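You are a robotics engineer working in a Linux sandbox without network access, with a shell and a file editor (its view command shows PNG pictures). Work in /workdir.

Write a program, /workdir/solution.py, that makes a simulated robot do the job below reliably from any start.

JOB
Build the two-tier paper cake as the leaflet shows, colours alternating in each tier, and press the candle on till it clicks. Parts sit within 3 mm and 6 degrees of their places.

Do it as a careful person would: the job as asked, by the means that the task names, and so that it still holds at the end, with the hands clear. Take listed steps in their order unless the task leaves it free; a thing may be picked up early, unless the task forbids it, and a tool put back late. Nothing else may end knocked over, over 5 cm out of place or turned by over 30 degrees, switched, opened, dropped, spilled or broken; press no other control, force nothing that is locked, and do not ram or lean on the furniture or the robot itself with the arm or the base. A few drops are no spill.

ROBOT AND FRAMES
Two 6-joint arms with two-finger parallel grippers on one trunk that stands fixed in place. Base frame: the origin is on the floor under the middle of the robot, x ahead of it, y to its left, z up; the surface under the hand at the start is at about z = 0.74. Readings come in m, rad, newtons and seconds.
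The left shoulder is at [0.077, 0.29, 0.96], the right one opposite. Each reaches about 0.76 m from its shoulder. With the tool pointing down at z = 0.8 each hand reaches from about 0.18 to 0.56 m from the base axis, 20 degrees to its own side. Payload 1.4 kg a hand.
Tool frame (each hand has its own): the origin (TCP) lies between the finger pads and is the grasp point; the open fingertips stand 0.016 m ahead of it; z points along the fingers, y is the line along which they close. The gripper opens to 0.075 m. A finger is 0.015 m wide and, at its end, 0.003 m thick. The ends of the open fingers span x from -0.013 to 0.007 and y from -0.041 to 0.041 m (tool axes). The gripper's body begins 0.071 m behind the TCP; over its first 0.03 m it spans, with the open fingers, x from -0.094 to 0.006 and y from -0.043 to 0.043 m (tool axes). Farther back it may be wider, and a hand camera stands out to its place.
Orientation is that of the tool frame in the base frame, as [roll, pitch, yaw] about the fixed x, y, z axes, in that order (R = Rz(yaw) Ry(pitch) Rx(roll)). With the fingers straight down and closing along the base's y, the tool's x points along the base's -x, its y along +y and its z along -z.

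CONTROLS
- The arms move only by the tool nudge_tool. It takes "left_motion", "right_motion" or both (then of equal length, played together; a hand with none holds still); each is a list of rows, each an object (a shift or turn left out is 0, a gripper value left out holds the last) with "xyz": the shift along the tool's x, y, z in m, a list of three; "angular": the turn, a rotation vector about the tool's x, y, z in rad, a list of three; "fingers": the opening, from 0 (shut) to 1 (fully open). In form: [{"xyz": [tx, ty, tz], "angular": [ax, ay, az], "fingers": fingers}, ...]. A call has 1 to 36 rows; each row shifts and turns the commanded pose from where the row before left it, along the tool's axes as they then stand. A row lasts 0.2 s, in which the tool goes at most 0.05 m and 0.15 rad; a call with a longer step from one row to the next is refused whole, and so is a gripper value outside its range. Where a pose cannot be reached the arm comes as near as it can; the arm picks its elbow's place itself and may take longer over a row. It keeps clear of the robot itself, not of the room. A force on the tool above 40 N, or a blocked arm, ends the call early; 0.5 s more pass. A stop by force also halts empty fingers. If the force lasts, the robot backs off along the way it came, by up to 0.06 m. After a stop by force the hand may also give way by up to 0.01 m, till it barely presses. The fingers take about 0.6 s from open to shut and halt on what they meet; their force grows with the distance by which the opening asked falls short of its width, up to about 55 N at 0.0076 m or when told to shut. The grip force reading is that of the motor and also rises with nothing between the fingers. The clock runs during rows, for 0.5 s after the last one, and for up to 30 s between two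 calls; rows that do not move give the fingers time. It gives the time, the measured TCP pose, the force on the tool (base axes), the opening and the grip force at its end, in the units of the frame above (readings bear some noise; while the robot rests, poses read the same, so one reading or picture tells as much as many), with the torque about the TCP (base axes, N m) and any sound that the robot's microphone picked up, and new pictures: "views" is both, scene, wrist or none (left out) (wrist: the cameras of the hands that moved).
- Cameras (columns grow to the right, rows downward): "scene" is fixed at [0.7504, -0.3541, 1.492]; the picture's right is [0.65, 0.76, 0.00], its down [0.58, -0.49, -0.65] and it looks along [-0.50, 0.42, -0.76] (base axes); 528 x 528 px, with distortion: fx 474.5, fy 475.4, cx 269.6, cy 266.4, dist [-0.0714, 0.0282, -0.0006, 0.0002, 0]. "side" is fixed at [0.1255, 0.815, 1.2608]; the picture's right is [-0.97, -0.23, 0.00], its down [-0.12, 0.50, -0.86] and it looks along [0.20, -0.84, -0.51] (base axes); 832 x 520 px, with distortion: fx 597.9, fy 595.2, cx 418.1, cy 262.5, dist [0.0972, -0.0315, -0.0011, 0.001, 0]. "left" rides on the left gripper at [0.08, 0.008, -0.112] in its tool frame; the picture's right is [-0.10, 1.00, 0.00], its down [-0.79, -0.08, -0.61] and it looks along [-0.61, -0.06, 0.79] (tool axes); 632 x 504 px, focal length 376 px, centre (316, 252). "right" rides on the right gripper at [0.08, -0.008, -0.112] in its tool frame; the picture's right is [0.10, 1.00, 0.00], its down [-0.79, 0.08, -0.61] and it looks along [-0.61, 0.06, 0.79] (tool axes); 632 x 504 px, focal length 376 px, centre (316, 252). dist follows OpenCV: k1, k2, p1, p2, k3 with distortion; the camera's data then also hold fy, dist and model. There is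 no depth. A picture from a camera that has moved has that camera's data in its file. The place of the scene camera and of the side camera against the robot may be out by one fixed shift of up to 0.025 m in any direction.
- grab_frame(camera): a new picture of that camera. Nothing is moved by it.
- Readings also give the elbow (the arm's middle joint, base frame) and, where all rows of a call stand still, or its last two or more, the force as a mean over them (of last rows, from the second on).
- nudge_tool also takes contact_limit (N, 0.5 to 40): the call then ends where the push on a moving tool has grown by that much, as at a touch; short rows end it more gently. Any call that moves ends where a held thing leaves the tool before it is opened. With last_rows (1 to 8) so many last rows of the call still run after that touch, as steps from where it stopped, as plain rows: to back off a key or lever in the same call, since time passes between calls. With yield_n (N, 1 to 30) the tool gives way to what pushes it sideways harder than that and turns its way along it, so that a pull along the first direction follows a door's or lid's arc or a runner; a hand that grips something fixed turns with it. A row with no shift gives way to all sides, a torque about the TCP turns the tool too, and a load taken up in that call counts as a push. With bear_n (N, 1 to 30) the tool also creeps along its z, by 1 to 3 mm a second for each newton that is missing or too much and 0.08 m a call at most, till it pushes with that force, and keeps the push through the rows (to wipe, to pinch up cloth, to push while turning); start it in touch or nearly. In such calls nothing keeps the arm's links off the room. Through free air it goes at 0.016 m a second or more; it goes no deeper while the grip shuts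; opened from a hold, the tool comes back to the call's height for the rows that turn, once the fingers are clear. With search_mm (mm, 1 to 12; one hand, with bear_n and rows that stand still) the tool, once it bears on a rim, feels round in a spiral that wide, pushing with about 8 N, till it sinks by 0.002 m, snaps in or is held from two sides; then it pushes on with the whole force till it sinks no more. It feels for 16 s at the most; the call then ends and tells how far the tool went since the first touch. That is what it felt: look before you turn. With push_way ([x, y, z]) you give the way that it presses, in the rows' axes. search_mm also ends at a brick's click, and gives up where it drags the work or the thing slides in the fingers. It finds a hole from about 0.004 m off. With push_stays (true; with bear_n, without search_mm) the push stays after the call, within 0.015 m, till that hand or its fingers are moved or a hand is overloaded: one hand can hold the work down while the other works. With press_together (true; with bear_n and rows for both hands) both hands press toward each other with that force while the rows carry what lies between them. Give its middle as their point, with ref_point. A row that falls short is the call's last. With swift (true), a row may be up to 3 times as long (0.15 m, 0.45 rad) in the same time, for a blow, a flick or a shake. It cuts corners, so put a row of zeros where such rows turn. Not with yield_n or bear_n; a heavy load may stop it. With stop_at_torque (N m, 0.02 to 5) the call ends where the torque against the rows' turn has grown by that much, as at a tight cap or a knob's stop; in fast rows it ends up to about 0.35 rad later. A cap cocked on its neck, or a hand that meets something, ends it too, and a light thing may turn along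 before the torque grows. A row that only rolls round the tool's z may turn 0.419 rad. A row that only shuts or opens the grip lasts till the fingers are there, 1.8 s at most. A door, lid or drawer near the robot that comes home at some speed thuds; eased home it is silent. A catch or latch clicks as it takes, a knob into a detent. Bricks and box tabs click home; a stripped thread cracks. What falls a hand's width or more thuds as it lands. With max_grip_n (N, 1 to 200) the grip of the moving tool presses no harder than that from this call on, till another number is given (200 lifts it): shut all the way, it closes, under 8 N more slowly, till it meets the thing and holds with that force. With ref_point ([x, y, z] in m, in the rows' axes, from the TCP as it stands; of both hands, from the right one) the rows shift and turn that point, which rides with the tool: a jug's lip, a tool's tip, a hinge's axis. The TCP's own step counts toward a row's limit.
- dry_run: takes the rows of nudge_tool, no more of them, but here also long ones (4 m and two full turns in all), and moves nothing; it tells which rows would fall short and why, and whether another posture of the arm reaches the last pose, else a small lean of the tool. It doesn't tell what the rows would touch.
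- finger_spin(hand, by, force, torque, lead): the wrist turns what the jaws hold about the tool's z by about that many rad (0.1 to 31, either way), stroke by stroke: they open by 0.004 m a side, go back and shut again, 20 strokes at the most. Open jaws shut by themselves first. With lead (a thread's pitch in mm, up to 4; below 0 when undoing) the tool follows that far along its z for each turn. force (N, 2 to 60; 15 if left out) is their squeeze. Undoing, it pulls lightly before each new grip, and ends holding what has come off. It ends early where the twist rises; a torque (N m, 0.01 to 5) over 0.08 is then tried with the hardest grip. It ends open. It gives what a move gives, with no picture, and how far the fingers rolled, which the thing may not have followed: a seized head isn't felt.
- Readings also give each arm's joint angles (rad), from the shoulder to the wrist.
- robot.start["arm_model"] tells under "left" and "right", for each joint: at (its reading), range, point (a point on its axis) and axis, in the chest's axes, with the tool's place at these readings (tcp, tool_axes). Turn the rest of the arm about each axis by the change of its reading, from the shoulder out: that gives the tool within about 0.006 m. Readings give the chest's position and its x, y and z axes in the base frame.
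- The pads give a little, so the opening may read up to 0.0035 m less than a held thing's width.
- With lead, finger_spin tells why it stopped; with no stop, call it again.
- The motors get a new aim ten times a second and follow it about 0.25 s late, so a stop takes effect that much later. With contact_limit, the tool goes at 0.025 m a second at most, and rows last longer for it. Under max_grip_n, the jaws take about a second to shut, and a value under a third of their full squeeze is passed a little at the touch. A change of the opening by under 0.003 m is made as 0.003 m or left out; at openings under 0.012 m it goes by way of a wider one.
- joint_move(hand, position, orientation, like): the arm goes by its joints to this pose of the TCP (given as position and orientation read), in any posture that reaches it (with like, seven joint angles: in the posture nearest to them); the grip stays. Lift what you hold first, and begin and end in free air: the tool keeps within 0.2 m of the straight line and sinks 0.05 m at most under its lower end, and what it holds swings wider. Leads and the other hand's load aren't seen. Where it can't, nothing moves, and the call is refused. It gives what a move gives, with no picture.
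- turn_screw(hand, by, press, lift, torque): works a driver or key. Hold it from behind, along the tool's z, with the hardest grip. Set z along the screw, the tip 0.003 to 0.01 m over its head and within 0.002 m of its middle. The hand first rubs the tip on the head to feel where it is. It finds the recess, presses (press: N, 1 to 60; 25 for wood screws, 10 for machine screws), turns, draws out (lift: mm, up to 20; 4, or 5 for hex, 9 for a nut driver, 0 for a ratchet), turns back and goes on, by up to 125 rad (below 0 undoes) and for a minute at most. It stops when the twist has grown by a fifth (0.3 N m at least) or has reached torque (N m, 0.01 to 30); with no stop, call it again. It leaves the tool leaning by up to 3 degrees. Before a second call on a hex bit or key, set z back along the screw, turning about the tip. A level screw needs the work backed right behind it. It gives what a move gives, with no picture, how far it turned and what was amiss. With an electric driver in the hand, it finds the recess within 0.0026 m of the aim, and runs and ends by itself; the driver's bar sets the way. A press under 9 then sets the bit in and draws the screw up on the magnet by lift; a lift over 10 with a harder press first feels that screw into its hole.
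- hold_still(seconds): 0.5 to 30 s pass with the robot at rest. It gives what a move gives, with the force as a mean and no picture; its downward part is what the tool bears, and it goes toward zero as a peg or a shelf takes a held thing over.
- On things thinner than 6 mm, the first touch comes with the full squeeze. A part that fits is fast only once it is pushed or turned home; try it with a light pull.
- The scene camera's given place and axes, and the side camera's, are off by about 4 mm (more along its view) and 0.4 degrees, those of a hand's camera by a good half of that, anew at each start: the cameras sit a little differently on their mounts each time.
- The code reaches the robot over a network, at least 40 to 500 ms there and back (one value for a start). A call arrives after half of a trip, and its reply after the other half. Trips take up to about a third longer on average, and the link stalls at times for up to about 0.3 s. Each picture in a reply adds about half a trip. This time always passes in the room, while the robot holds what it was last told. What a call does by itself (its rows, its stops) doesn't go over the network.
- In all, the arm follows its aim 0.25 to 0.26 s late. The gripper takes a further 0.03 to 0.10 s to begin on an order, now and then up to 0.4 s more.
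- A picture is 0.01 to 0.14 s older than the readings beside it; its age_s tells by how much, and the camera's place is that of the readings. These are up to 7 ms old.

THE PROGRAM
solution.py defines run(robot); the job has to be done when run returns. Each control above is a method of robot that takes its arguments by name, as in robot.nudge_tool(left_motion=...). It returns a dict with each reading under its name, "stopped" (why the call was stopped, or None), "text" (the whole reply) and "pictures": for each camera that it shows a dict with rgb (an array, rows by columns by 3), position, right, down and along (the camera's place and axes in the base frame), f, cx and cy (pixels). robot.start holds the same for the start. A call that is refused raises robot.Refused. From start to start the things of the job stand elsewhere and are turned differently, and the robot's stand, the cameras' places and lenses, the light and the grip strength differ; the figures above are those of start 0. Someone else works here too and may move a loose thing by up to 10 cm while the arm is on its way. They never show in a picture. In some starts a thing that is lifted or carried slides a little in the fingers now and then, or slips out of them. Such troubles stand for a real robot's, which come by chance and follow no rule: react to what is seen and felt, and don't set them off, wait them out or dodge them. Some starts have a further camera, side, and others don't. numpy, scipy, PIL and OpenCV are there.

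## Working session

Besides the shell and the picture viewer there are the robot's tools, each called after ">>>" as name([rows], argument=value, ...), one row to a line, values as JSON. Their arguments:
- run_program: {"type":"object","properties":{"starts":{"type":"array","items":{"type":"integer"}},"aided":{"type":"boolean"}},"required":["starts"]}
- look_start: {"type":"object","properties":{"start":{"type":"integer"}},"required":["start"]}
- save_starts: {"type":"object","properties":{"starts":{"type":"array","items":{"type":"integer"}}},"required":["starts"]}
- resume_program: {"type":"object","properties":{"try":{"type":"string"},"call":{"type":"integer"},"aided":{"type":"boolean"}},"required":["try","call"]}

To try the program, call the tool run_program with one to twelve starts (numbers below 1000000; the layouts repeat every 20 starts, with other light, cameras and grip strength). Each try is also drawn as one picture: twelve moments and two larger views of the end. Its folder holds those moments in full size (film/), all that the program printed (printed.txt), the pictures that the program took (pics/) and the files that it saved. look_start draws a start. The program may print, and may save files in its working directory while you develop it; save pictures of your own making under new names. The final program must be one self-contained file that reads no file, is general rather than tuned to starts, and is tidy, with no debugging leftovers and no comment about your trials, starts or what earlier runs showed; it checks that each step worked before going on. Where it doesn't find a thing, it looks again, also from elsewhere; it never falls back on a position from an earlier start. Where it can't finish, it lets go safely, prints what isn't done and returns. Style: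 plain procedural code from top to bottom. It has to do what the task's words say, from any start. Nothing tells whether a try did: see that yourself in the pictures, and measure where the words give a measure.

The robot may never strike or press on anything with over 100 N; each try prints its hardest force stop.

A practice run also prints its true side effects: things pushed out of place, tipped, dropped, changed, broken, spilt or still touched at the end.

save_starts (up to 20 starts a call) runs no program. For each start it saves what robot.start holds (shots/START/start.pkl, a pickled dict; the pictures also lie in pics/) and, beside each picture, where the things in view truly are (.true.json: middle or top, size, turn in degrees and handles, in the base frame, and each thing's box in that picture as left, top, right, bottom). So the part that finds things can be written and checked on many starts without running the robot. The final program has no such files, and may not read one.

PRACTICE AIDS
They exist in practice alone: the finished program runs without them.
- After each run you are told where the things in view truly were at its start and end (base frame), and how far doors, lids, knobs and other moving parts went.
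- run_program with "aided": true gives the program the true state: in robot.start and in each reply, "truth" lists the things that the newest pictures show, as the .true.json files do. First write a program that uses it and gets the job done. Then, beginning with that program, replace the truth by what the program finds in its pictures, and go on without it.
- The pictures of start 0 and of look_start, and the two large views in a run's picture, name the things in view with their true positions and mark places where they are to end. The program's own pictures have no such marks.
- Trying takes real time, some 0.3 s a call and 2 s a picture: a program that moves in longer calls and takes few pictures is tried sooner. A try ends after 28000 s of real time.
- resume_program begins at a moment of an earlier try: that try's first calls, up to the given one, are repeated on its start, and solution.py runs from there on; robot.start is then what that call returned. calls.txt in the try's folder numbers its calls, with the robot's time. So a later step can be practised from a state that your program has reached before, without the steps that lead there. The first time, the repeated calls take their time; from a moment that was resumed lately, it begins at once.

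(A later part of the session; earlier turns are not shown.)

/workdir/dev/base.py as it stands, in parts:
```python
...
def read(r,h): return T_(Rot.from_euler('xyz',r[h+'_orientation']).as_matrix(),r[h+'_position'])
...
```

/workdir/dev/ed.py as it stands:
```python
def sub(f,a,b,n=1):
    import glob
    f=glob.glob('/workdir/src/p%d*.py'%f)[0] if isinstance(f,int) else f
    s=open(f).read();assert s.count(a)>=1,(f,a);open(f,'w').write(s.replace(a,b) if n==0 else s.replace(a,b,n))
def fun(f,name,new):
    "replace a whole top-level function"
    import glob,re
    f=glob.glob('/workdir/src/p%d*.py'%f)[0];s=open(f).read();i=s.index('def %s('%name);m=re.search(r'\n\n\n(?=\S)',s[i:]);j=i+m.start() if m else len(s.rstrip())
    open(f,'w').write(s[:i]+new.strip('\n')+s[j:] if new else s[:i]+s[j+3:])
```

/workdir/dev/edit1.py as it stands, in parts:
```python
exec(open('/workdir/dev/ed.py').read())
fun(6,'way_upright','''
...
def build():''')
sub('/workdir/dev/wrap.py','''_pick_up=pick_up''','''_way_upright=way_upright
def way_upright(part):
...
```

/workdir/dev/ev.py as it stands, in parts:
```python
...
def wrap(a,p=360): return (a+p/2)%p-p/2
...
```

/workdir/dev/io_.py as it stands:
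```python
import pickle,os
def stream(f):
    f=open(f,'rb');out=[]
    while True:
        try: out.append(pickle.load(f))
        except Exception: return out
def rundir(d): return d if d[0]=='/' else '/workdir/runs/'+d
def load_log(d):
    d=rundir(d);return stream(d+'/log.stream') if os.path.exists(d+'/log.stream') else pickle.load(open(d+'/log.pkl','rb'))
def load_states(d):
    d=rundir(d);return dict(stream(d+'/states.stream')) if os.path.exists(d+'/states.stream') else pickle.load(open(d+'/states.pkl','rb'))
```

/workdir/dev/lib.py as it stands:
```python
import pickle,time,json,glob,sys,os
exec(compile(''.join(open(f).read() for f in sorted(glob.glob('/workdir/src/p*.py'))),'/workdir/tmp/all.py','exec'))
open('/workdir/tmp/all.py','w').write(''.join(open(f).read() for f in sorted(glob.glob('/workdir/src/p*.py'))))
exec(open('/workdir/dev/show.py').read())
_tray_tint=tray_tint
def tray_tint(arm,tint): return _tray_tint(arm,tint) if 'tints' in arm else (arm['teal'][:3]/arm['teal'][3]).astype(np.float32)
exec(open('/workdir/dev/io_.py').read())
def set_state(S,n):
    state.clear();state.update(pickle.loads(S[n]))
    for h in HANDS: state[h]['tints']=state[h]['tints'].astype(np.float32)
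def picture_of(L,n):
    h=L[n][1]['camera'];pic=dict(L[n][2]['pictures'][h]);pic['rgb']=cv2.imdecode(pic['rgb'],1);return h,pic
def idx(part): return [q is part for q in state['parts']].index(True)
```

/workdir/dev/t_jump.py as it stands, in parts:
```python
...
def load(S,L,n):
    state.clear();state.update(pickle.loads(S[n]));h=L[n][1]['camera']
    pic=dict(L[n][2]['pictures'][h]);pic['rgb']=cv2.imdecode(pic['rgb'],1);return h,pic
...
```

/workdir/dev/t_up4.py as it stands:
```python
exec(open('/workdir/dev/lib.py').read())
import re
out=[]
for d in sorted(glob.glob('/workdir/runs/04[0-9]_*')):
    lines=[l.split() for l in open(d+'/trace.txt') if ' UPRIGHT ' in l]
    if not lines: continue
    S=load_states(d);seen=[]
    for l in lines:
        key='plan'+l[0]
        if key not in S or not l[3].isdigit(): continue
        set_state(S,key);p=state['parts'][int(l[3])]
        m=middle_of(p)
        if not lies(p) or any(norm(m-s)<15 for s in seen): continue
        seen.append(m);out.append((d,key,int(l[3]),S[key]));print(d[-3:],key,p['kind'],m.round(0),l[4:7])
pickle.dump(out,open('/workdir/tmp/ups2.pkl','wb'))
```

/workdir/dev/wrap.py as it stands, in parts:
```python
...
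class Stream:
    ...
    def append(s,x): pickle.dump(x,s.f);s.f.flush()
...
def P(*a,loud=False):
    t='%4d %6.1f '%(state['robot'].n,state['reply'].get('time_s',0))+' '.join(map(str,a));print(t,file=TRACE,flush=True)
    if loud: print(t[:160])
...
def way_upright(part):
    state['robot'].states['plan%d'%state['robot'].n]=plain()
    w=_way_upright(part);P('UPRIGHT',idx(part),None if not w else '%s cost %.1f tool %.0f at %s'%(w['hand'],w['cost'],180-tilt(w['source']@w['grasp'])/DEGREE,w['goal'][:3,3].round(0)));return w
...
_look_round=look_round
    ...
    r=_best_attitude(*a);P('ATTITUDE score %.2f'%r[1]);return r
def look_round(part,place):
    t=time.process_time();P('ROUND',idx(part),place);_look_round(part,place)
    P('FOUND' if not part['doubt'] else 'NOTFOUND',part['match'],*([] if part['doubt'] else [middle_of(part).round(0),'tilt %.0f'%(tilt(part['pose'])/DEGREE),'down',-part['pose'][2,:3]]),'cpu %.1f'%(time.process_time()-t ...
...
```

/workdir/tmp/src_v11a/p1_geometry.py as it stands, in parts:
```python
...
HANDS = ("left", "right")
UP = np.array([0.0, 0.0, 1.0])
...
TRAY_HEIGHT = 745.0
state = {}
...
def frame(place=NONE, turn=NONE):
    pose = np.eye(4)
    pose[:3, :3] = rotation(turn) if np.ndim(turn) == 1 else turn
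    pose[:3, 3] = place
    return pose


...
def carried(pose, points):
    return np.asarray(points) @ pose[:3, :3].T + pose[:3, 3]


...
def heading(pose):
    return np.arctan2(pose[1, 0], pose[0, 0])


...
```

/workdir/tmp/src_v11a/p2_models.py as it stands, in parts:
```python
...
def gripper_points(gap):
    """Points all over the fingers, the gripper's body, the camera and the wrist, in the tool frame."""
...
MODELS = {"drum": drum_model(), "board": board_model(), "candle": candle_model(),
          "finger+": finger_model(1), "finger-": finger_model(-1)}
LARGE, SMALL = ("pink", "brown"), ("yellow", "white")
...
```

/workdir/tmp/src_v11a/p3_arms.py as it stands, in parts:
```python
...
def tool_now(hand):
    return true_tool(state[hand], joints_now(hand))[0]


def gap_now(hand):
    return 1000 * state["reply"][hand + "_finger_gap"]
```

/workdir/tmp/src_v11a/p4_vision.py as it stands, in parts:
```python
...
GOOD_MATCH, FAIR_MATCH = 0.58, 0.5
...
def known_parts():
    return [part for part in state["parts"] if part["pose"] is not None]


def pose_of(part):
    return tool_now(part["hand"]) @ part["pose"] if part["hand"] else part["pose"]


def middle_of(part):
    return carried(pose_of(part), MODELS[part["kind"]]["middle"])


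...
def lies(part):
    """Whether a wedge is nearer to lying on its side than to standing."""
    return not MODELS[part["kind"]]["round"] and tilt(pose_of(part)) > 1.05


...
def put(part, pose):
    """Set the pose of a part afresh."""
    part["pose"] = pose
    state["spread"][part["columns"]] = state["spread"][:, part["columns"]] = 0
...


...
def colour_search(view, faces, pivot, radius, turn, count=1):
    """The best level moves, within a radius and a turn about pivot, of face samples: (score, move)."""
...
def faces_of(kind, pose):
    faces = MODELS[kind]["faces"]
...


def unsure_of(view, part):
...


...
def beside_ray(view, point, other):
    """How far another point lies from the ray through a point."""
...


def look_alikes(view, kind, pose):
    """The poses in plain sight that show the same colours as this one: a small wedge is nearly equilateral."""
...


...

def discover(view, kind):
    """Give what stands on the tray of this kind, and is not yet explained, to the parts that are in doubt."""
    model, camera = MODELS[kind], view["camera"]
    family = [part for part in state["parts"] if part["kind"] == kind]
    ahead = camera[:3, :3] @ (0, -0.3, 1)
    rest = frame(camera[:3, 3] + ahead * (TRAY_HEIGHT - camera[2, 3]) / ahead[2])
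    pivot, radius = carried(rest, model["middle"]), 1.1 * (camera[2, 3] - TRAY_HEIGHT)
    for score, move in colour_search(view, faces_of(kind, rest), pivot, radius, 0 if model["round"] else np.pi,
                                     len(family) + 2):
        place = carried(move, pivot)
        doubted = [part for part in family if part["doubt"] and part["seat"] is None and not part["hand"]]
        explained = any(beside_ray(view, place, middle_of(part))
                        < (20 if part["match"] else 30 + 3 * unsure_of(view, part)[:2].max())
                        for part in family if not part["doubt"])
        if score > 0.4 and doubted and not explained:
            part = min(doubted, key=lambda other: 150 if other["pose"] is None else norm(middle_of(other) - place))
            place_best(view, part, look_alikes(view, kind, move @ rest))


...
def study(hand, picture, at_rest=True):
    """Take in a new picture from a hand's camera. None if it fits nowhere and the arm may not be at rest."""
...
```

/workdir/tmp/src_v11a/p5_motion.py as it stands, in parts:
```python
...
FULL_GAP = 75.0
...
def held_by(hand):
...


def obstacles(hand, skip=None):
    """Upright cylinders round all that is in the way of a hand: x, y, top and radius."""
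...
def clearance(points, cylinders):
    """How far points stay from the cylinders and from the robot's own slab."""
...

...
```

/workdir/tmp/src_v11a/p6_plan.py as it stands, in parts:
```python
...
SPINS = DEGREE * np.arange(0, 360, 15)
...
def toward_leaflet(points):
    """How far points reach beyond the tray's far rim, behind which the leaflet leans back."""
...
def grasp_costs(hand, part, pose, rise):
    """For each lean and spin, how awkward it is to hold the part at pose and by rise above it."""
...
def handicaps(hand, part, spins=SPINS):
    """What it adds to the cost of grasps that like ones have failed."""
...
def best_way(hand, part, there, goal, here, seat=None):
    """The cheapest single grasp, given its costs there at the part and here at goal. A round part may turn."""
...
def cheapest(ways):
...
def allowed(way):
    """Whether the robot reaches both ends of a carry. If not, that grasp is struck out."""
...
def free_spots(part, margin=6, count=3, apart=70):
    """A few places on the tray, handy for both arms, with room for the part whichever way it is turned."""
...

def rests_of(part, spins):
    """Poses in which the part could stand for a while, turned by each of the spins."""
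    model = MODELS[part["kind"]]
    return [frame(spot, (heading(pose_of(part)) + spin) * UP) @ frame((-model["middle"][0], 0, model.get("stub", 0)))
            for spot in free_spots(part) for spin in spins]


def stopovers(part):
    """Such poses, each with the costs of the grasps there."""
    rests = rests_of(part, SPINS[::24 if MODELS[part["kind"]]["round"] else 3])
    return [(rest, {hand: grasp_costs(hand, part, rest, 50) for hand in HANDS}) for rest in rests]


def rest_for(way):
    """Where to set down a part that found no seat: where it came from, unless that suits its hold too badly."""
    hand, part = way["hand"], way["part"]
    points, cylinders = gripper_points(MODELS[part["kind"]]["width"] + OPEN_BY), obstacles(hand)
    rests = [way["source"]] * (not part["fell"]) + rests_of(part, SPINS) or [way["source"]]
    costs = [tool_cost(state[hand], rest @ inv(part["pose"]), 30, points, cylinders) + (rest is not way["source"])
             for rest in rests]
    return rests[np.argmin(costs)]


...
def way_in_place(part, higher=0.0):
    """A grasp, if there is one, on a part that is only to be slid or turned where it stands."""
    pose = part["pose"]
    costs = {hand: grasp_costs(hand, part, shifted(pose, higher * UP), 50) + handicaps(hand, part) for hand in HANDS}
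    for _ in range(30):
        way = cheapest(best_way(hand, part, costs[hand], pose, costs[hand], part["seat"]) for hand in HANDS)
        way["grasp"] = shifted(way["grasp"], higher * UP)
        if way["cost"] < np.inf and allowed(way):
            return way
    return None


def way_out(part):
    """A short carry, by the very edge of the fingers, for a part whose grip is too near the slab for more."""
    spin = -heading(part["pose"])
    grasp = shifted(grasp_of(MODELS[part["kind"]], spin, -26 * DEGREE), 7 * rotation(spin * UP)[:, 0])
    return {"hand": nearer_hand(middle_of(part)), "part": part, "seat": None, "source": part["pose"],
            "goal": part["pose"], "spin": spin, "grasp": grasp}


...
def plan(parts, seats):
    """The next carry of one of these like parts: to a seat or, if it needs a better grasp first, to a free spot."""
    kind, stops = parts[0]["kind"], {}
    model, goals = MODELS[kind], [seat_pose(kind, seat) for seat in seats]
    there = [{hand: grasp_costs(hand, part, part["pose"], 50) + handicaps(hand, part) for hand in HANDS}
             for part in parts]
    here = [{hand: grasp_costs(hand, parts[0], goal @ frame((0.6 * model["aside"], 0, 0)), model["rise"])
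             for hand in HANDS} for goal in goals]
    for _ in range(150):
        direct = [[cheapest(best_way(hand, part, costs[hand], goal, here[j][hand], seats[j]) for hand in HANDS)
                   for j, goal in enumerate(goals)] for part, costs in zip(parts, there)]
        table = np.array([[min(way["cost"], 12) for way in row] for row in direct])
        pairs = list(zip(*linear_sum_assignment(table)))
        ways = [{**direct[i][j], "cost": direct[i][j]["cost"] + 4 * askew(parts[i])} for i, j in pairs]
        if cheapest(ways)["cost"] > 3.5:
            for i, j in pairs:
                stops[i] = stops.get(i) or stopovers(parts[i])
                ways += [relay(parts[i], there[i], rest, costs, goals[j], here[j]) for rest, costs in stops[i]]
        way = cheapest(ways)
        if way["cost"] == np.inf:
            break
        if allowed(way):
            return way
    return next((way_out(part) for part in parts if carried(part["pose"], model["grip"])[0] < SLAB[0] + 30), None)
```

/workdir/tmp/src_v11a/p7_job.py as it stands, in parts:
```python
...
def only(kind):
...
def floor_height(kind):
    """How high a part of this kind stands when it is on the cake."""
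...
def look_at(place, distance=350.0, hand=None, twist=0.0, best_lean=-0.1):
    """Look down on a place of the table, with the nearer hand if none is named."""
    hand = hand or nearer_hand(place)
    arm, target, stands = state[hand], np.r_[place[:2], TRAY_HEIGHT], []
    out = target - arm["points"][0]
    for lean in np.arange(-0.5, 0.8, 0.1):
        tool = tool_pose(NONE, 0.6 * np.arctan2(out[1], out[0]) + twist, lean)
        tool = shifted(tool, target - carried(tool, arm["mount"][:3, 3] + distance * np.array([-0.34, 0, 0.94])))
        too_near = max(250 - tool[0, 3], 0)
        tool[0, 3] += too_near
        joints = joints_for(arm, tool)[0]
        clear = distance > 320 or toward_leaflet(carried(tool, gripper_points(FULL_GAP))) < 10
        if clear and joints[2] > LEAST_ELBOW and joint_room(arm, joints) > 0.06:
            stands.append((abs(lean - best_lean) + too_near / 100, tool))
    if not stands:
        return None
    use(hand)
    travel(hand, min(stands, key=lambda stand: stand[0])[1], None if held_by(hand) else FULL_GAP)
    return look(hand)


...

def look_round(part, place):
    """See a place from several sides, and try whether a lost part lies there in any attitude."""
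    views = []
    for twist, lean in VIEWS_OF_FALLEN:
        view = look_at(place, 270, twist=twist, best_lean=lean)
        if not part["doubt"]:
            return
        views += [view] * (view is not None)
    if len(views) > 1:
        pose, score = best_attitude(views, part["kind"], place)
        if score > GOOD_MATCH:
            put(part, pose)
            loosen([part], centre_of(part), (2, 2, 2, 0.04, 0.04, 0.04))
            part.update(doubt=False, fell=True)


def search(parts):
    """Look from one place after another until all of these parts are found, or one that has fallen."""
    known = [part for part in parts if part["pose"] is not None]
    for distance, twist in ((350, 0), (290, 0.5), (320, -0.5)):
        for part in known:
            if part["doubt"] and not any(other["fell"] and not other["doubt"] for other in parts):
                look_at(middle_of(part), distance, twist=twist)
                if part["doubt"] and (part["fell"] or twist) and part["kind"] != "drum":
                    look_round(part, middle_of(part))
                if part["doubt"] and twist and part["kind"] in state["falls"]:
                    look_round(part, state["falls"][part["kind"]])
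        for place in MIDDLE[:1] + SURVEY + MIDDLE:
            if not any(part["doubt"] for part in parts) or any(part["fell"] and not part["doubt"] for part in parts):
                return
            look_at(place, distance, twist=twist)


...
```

```bash
cd /workdir && awk '$1>=612 && $1<=656' runs/044_start357/trace.txt | cut -c1-175; ls runs/044_start357/v06[3-5]*
```

```text
 612 1348.9 look left 0:0.62 2:0.63 3:0.61 6:0.51 9:0.75 12:0.79 held [ 32.7 -25.6  46.5] [ -65.5 -158.6    5.2]
 613 1351.9 glide z816 [-0.7  0.9 -1.3  0.1  0.2  0.1] F [-0.2, 0.0, 0.4] gap 18.8
 613 1351.9 PICK True gap 18.8 11.6
 615 1357.5 travel left [439. 142. 912.] [-0.2  1.1  0.2  0.2 -0.1 -0.3] q [0.39 0.62 1.27 1.14 1.59 0.1 ]
 616 1357.5 look left 3:0.79 4:0.82 5:0.64 6:0.82 7:0.69 9:0.80 11:0.82 12:0.73 16:0.74 held [ 32.8 -25.7  46.6] [ -65.2 -158.7    5. ]
 617 1360.7 glide z889 [ 2.1  0.4  0.9  0.1 -0.2  0.1] F [-0.5, -0.1, 0.2] gap 18.8
 618 1360.7 look left 3:0.82 4:0.84 5:0.64 6:0.82 7:0.69 9:0.80 11:0.82 12:0.72 16:0.76 held [ 32.8 -25.7  46.6] [ -65.2 -158.7    5. ]
 619 1363.2 settle True 1 [1.3 0.  1.  0.1 0.  0. ]
 620 1365.5 glide z872 [ 0.3 -0.3 -0.8 -0.1 -0.1  0.3] F [-2.3, 0.9, -1.7] gap 18.5
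 621 1367.7 glide z863 [ 0.1  0.3  0.3 -0.1  0.   0. ] F [0.2, -0.8, -0.6] gap 18.5
 622 1367.7 look left 3:0.73 4:0.79 5:0.61 6:0.66 7:0.72 9:0.82 11:0.76 12:0.71 16:0.74 held [ 32.8 -25.7  46.6] [ -65.2 -158.7    5. ]
 629 1380.0 settle False 7 [ 0.4  0.4  0.5 -0.2 -0.   0. ]
 630 1382.4 glide z850 [ 0.3  1.2  6.7 -0.3 -0.4  0.1] F [1.2, -0.7, 1.6] gap 18.5
 631 1382.4 look left 3:0.78 4:0.79 5:0.66 6:0.65 7:0.74 9:0.75 11:0.79 12:0.70 16:0.74 held [ 32.8 -25.7  46.6] [ -65.2 -158.7    5. ]
 631 1382.4 RISE yellow 5.6 [0.9 1.2 5.4]
 632 1385.7 glide z889 [ 0.8  2.  -1.4  0.2  0.1 -0.2] F [-0.6, 0.1, -0.8] gap 18.5
 633 1385.7 look left 3:0.83 4:0.83 5:0.68 6:0.72 7:0.70 9:0.79 11:0.82 12:0.71 16:0.75 held [ 32.8 -25.7  46.6] [ -65.2 -158.7    5. ]
 638 1395.1 settle True 5 [-0.6  0.2  1.2 -0.5  0.4  0.1]
 639 1397.3 glide z878 [-1.   1.9  0.3 -0.1 -0.1 -0.1] F [-1.7, 0.1, 0.1] gap 18.5
 640 1397.3 !! nudge_tool stopped in row 6 (left hand): the held thing left the tool; the commanded pose is now the measured one ['stopped in row 6 (left hand): the held thing
 643 1405.3 glide z921 [-0.4  0.8  0.3  0.   0.1  0.1] F [0.5, 0.1, -0.1] gap 34.0
 644 1405.3 look left 1:0.62 3:0.75 5:0.72 6:0.82 7:0.67 9:0.62 11:0.82 12:0.76 16:0.74 
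 644 1405.3 SEATED 1:0.8/0.3 2:0.6/0.5 3:0.3/0.1 4:0.6/0.3 5:0.4/0.2 6:0.5/0.1 7:1.4/0.5 8:0.3/0.4 9:0.4/0.2 11:1.0/0.5 12:1.6/0.2 misfits []
 645 1409.0 travel left [390. 137. 962.] [-0.8  0.2 -0.4  0.1  0.4 -0.1] q [0.43 0.6  1.11 1.48 1.57 0.21]
 646 1409.0 look left 0:0.75 1:0.61 2:0.81 3:0.73 4:0.74 5:0.74 6:0.73 7:0.66 8:0.72 9:0.68 11:0.80 12:0.78 16:0.73 
 646 1409.0 ROUND 10 [430.32 134.1  760.85]
 647 1416.1 travel left [371.  81. 864.] [ 0.4 -0.9  0.2 -0.1  0.5 -0. ] q [0.71 0.48 1.7  0.91 2.06 1.37]
 648 1416.1 look left 0:0.67 1:0.55 2:0.76 3:0.61 4:0.74 5:0.53 6:0.73 7:0.28 8:0.56 9:0.69 11:0.63 12:0.55 
 649 1422.2 travel left [416. 131. 887.] [ 0.3  1.1  1.  -0.1  0.1  0. ] q [0.42 0.73 1.19 1.26 1.57 0.2 ]
 650 1422.2 look left 1:0.59 3:0.76 4:0.77 5:0.72 6:0.66 7:0.64 9:0.67 11:0.79 12:0.76 16:0.75 
 651 1429.9 travel left [392. 204. 864.] [-1.6  2.5  0.6  0.4  0.2  0.5] q [ 0.19  0.23  2.06  0.58  1.18 -0.86]
 652 1429.9 look left 0:0.77 1:0.40 2:0.68 4:0.71 5:0.07 6:0.69 7:0.58 8:0.60 9:0.56 11:0.67 12:0.81 14:0.76 15:0.68 
 653 1436.1 travel left [403. 134. 885.] [ 2.3 -0.3  1.1 -0.2  0.1 -0.3] q [0.43 0.58 1.44 1.07 1.59 0.21]
 654 1436.1 look left 0:0.73 1:0.42 3:0.80 4:0.77 5:0.69 6:0.70 7:0.59 9:0.66 11:0.77 12:0.75 16:0.74 
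 654 1436.1 ATTITUDE score 0.56
 654 1436.1 NOTFOUND None cpu 7.7
 655 1445.3 travel left [350.  94. 957.] [ 1.7 -0.1 -0.7 -0.  -0.2 -0.1] q [0.59 0.45 1.36 1.28 1.6  0.29]
 656 1445.3 look left 0:0.80 1:0.50 2:0.79 3:0.76 4:0.75 5:0.68 6:0.66 7:0.57 8:0.70 9:0.69 11:0.80 12:0.80 13:0.77 14:0.78 
runs/044_start357/v0631.jpg
runs/044_start357/v0633.jpg
runs/044_start357/v0644.jpg
runs/044_start357/v0646.jpg
runs/044_start357/v0648.jpg
runs/044_start357/v0650.jpg
runs/044_start357/v0652.jpg
runs/044_start357/v0654.jpg
runs/044_start357/v0656.jpg
runs/044_start357/v0659.jpg
```

```bash
cd /workdir && python3 - <<'EOF'
import glob,re
n=0
for d in sorted(glob.glob('runs/0[2-4]*')):
    try: L=open(d+'/trace.txt').read().split('\n')
    except: continue
    n+=1
    for i,l in enumerate(L):
        if 'held thing left' in l and '!!' in l:
            prev=[x.split()[2:5] for x in L[max(0,i-12):i] if len(x.split())>3 and x.split()[2] in('PICK','travel','glide','RISE','TOSS')]
            plan=[x for x in L[:i] if ' PLAN ' in x and 'None  cpu' not in x][-1].split()
            if any(p[0]=='TOSS' for p in prev[-1:]): continue
            k=max(j for j,x in enumerate(L[:i]) if ' PLAN ' in x)
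            seq=[x.split()[2] for x in L[k:i] if x.split()[2] in('PICK','travel','RISE')]
            print(d[5:8]+d[-3:],plan[4].split('#')[0],''.join(s[0] for s in seq),re.search(r'row (\d+)',l).group(1),end=' | ')
print(n)
EOF
```

```text
Traceback (most recent call last):
  File "<stdin>", line 10, in <module>
IndexError: list index out of range
```

```bash
cd /workdir && cat > dev/t_slips.py <<'EOF'
import glob,re
n=0
for d in sorted(glob.glob('/workdir/runs/0[2-9]*')):
    try: L=open(d+'/trace.txt').read().split('\n')
    except: continue
    n+=1
    for i,l in enumerate(L):
        if 'held thing left' in l and '!!' in l:
            ks=[j for j,x in enumerate(L[:i]) if ' PLAN ' in x and 'PLAN None' not in x]
            if not ks: continue
            k=ks[-1];plan=L[k].split()
            seq=[x.split()[2] for x in L[k:i] if len(x.split())>2 and x.split()[2] in('PICK','travel','RISE','TOSS','glide','settle')]
            if 'TOSS' in seq: continue
            seq=seq[seq.index('PICK'):] if 'PICK' in seq else ['-']
            print(d[14:17]+'/'+d.split('start')[1],plan[4].split('#')[0],''.join(s[0] for s in seq),end=' | ')
print(n)
EOF
python3 dev/t_slips.py
```

```text
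023/123 pink P | 023/130 pink P | 023/133 brown - | 026/51 brown P | 031/202 pink - | 031/202 brown P | 032/225 brown P | 032/225 brown - | 032/225 brown - | 032/233 pink P | 033/249 brown - | 033/252 pink P | 033/252 brown - | 033/253 pink P | 033/254 yellow - | 034/273 brown P | 034/273 brown - | 034/273 brown - | 035/246 brown - | 035/294 brown P | 035/300 yellow P | 038/320 brown P | 041/348 pink P | 042/365 brown P | 042/370 brown - | 044/349 pink - | 044/349 pink - | 044/349 pink P | 044/349 pink P | 044/355 brown P | 044/357 pink P | 044/357 yellow PtgsggsgRgsg | 044/373 brown - | 160
```

```bash
cd /workdir && python3 - <<'EOF'
exec(open('/workdir/dev/ed.py').read())
fun(4,'discover','''def grounds(view, kind):
    """Where a part of this kind may stand, each as a spot and a radius: on the cake after a fall, or on the table."""
    camera, drum = view["camera"], only("drum")
    ahead, above = camera[:3, :3] @ (0, -0.3, 1), camera[2, 3] - TRAY_HEIGHT
    table = [(camera[:3, 3] - ahead * above / ahead[2], 1.1 * above)]
    if kind in state["falls"] and kind in LARGE + SMALL and drum["pose"] is not None:
        return [(np.r_[drum["pose"][:2, 3], floor_height(kind)], 1.4 * MODELS[kind]["size"])] + table
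    return table


def discover(view, kind, spot, radius):
    """Give what stands of this kind round a spot, and is not yet explained, to the parts that are in doubt."""
    model, family = MODELS[kind], [part for part in state["parts"] if part["kind"] == kind]
    rest = frame(spot - model["middle"] * (1, 1, 0))
    pivot, turn = carried(rest, model["middle"]), 0 if model["round"] else np.pi
    for score, move in colour_search(view, faces_of(kind, rest), pivot, radius, turn, len(family) + 2):
        place = carried(move, pivot)
        doubted = [part for part in family if part["doubt"] and part["seat"] is None and not part["hand"]]
        explained = any(beside_ray(view, place, middle_of(part))
                        < (20 if part["match"] else 30 + 3 * unsure_of(view, part)[:2].max())
                        for part in family if not part["doubt"])
        if score > 0.4 and doubted and not explained:
            part = min(doubted, key=lambda other: 150 if other["pose"] is None else norm(middle_of(other) - place))
            place_best(view, part, look_alikes(view, kind, move @ rest))
''')
sub(4,'''            discover(view, kind)
''','''            for spot, radius in grounds(view, kind):
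                discover(view, kind, spot, radius)
''')
EOF
cat > dev/t_d1.py <<'EOF'
exec(open('/workdir/dev/lib.py').read())
d=glob.glob('/workdir/runs/'+sys.argv[1])[0];L=load_log(d);S=load_states(d);i=int(sys.argv[2])
_pb=place_best
def place_best(view,part,poses):
    fell=part['fell'];part['fell']=False;_pb(view,part,poses);part['fell']=fell;print('    tried',[p[:3,3].round(0) for p in poses][:1],len(poses),part['match'])
for n in map(int,sys.argv[3:]):
    set_state(S,n);h,pic=picture_of(L,n);t=time.time();v=study(h,pic);p=state['parts'][i]
    print(n,'doubt',p['doubt'],p['match'],middle_of(p).round(0),'%.1f s'%(time.time()-t))
# clearance of look poses
low=[]
for n in sorted(k for k in S if isinstance(k,int) and k>0):
    if L[n-1][0]!='nudge_tool': continue
    set_state(S,n);h=L[n][1]['camera']
    if gap_now(h)>70 and not held_by(h) and known_parts():
        low.append((round(clearance(carried(tool_now(h),gripper_points(75)),obstacles(h))),n))
print(sorted(low)[:12])
EOF
OMP_NUM_THREADS=1 python3 dev/t_d1.py 044*357 10 644 646 648 650 652 654 656
```

```text
    tried [array([397., 124., 800.])] 3 0.7762378385753802
644 doubt False 0.7762378385753802 [428. 137. 816.] 0.6 s
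    tried [array([402., 119., 800.])] 3 0.746894427232017
646 doubt False 0.746894427232017 [429. 136. 816.] 0.6 s
    tried [array([462., 121., 800.])] 1 None
    tried [array([565., 190., 745.])] 2 None
    tried [array([583., 220., 745.])] 2 None
648 doubt True None [430. 134. 761.] 0.6 s
    tried [array([401., 120., 800.])] 3 0.7710307443567184
650 doubt False 0.7710307443567184 [429. 136. 816.] 0.4 s
    tried [array([431., 177., 800.])] 3 None
    tried [array([523., -12., 745.])] 3 None
652 doubt True None [430. 134. 761.] 0.6 s
    tried [array([397., 132., 800.])] 3 0.7815165817299876
654 doubt False 0.7815165817299876 [429. 136. 816.] 0.5 s
    tried [array([430., 176., 800.])] 1 None
    tried [] 0 None
656 doubt True None [430. 134. 761.] 0.5 s
[(15, 712), (15, 785), (15, 793), (16, 648), (16, 720), (17, 718), (19, 789), (19, 799), (20, 714), (20, 724), (20, 797), (21, 650)]
```

```bash
cd /workdir && python3 - <<'EOF'
exec(open('/workdir/dev/ed.py').read())
sub(7,'''    out = target - arm["points"][0]
    for lean in np.arange(-0.5, 0.8, 0.1):''','''    out, points, cylinders = target - arm["points"][0], gripper_points(FULL_GAP), obstacles(hand)
    for lean in np.arange(-0.5, 0.8, 0.1):''')
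sub(7,'''        tool[0, 3] += too_near
''','''        tool[0, 3] += too_near
        while clearance(carried(tool, points), cylinders) < 10:
            tool[2, 3] += 10
''')
sub(7,'toward_leaflet(carried(tool, gripper_points(FULL_GAP))) < 10','toward_leaflet(carried(tool, points)) < 10')
sub(7,'def look_round(part, place):','def look_round(part, place, bar):')
sub(7,'        if score > GOOD_MATCH:\n            put(part, pose)','        if score > bar:\n            put(part, pose)')
sub(7,'for distance, twist in ((350, 0), (290, 0.5), (320, -0.5)):','for distance, twist, bar in ((350, 0, GOOD_MATCH), (290, 0.5, GOOD_MATCH), (320, -0.5, FAIR_MATCH)):')
sub(7,'look_round(part, middle_of(part))','look_round(part, middle_of(part), bar)')
sub(7,'look_round(part, state["falls"][part["kind"]])','look_round(part, state["falls"][part["kind"]], bar)')
sub('/workdir/dev/wrap.py','def look_round(part,place):','def look_round(part,place,bar):')
sub('/workdir/dev/wrap.py',"_look_round(part,place)","_look_round(part,place,bar)")
EOF
OMP_NUM_THREADS=1 python3 dev/t_up4.py | grep None | tail -3
```

```text
355 plan107 pink [440.  59. 778.] ['None']
358 plan550 yellow [ 435. -126.  761.] ['None']
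372 plan162 pink [505. -46. 766.] ['None']
```

```bash
cd /workdir && OMP_NUM_THREADS=1 python3 dev/t_up5.py 044358plan550 044372plan162; OMP_NUM_THREADS=1 python3 dev/t_up7.py 044358plan550 044372plan162
```

```text
358 plan550 yellow [ 435. -126.  761.] axis [-0.05  1.    0.03] x [-0.87 -0.06  0.49] drum [383.  91. 757.] spots 12
   near [('white', [351.0, -164.0]), ('candle', [453.0, -83.0])]
   left -1 45:joint5 30:joint5 16:joint5 2:reach 15:reach 30:reach 45:reach 60:reach
   left 1 30:reach 45:reach 60:reach 45:parts-15 30:parts-4 16:reach 2:reach 15:reach
   right -1 45:joint5 30:joint5 16:joint5 2:joint5 15:joint5 30:joint5 45:reach 60:reach
   right 1 30:reach 45:reach 60:reach 45:parts-15 30:parts-4 16:parts-9 2:parts-10 15:joint3
372 plan162 pink [505. -46. 766.] axis [-0.88 -0.48 -0.  ] x [-0.45  0.83  0.33] drum [447.  93. 757.] spots 10
   near [('yellow', [395.0, -80.0]), ('candle', [502.0, -93.0])]
   left -1 19:reach 4:reach 11:reach 26:parts-1 41:parts-14 56:floor 49:reach 34:reach
   left 1 49:reach 34:reach 19:reach 4:reach 11:joint5 26:joint5 41:joint5 56:joint5
   right -1 19:reach 4:reach 11:reach 26:reach 41:reach 56:reach 49:reach 34:reach
   right 1 49:reach 34:reach 19:reach 4:reach 11:reach 26:reach 41:reach 56:reach
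358 [[280, 0], [270, -70], [260, 70], [350, -30], [270, 140], [340, -100], [430, -20], [410, -90], [260, 210], [330, 200], [330, -210], [480, -100]]
372 [[340, 0], [450, -40], [340, 180], [520, -20], [450, -120], [340, 260], [520, -140], [410, 340], [420, 410], [490, 420]]
```

```bash
cd /workdir && python3 - <<'EOF'
exec(open('/workdir/dev/ed.py').read())
fun(6,'rests_of','''def rests_of(part, spots, spins):
    """Poses in which the part could stand for a while: at each of the spots, turned by each of the spins."""
    model = MODELS[part["kind"]]
    return [frame(spot, (heading(pose_of(part)) + spin) * UP) @ frame((-model["middle"][0], 0, model.get("stub", 0)))
            for spot, spin in product(spots, spins)]
''')
sub(6,'def stopovers(part):','def stopovers(part, spots):')
sub(6,'rests_of(part, SPINS[::24','rests_of(part, spots, SPINS[::24')
sub(6,'rests_of(part, SPINS) or','rests_of(part, free_spots(part), SPINS) or')
sub(6,'stops.get(i) or stopovers(parts[i])','stops.get(i) or stopovers(parts[i], free_spots(parts[i]))')
sub(6,'''def way_out(part):''','''def way_aside(part):
    """A carry, if there is one, that makes room round a part by taking its nearest loose neighbour elsewhere."""
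    place = middle_of(part)
    near = [other for other in state["parts"][1:] if other is not part and other["seat"] is None
            and not other["doubt"] and not lies(other) and norm(middle_of(other) - place) < 120]
    if not near:
        return None
    other = min(near, key=lambda one: norm(middle_of(one) - place))
    stops = stopovers(other, [spot for spot in free_spots(other, count=12) if norm(spot - place) > 140][:3])
    there = {hand: grasp_costs(hand, other, other["pose"], 50) + handicaps(hand, other) for hand in HANDS}
    for _ in range(30 if stops else 0):
        way = cheapest(best_way(hand, other, there[hand], rest, here[hand]) for rest, here in stops for hand in HANDS)
        if way["cost"] < np.inf and allowed(way):
            return way
    return None


def way_out(part):''')
sub(7,'''        if way:
            return way
    return None


def take_bearings''','''        if way:
            return way
    return way_aside(parts[0])


def take_bearings''')
open('/workdir/dev/wrap.py','a').write('''_way_aside=way_aside
def way_aside(part):
    w=_way_aside(part);P('ASIDE',None if not w else '%s %s cost %.1f to %s'%(w['hand'],w['part']['kind'],w['cost'],w['goal'][:3,3].round(0)));return w
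''')
EOF
cat > dev/t_up8.py <<'EOF'
exec(open('/workdir/dev/lib.py').read())
def reaches(*a): return True
for d,key,i,st in pickle.load(open('/workdir/tmp/ups2.pkl','rb')):
    if d[-12:-9]+d[-3:]+key not in sys.argv[1:]: continue
    set_state({0:st},0);p=state['parts'][i]
    for k in range(4):
        w=way_upright(p)
        if w: print(d[-3:],'upright',w['hand'],'%.1f'%w['cost']);break
        t=time.time();w=way_aside(p)
        print(d[-3:],'aside',w and (w['hand'],w['part']['kind'],round(w['cost'],1),w['goal'][:3,3].round(0)),'%.0f s'%(time.time()-t))
        if not w: break
        w['part']['pose']=w['goal']
EOF
OMP_NUM_THREADS=1 python3 dev/t_up8.py 044358plan550 044372plan162 043346plan168 041349plan469 043354plan147
```

```text
349 aside ('left', 'brown', np.float64(0.3), array([354.,  95., 745.])) 5 s
349 upright left 11.2
346 aside ('left', 'yellow', np.float64(0.2), array([369., 194., 745.])) 6 s
346 upright right 12.9
354 aside ('left', 'brown', np.float64(0.4), array([425., 204., 745.])) 4 s
354 upright left 11.4
358 aside None 2 s
372 aside None 1 s
```

```bash
cd /workdir && wc -l src/p*.py && ls dev tmp | head -120 && df -h /workdir | tail -1 && cat dev/mk.sh && cat dev/e.sh
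```

```text
    81 src/p1_geometry.py
   184 src/p2_models.py
   124 src/p3_arms.py
   691 src/p4_vision.py
   231 src/p5_motion.py
   257 src/p6_plan.py
   668 src/p7_job.py
  2236 total
dev:
ba1.py
ba2.py
ba3.py
base.py
cal.py
carr.sh
col1.py
col2.py
crop.py
e.sh
e1.py
e2.py
e3.py
ed.py
edit1.py
ev.py
io_.py
kin1.py
kin2.py
lib.py
m.py
mk.sh
mont.py
new_att.py
replay.py
show.py
t_cast.py
t_cast2.py
t_cast3.py
t_cast4.py
t_col.py
t_d1.py
t_disc.py
t_drift.py
t_drift2.py
t_easel.py
t_fell.py
t_fr.py
t_gam.py
t_gauge.py
t_held.py
t_hold.py
t_ik.py
t_joint.py
t_jump.py
t_k.py
t_keep.py
t_lead.py
t_log.py
t_map.py
t_match.py
t_moved.py
t_phase.py
t_plan.py
t_plan2.py
t_r1.py
t_r2.py
t_rim.py
t_ring.py
t_round.py
t_slab.py
t_slide.py
t_slide2.py
t_slide3.py
t_slip.py
t_slips.py
t_spin.py
t_start.py
t_thread.py
t_toss.py
t_truth.py
t_up.py
t_up2.py
t_up3.py
t_up4.py
t_up5.py
t_up6.py
t_up7.py
t_up8.py
tab.py
vis0.py
wrap.py
x1.py
x2.py
x3.py
x4.py
x5.py
x6.py
x7.py
x_drop.py
x_toss.py
z.py

tmp:
V10.pkl
V4.pkl
V_009_start10.pkl
V_009_start4.pkl
a.png
a.py
a.txt
all.py
b.png
b.txt
ba1.pkl
ba2.pkl
ba3.pkl
cases.pkl
casts.pkl
col.pkl
col1.pkl
crop.png
e.py
e1.py
e1_1.png
e1_10.png
e1_11.png
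e1_12.png
e1_13.png
/dev/vda        252G   46G   36G  57% /
#!/bin/bash
# mk.sh [extra file]: development build of solution.py
cd /workdir; cat src/p*.py $1 dev/wrap.py > solution.py; python3 -m py_compile solution.py
python3 /workdir/dev/ev.py "$@" | sed 's/tilt 0//g; s/relook \[\]//; s/stop \[\]//; s/reach \[\]//; s/heard \[[^]]*\]//; s/nopick \[\]//; s/slip \[\]//; s/turn \[\]//; s/unseat 0//; s/  */ /g' | cut -c1-240
```

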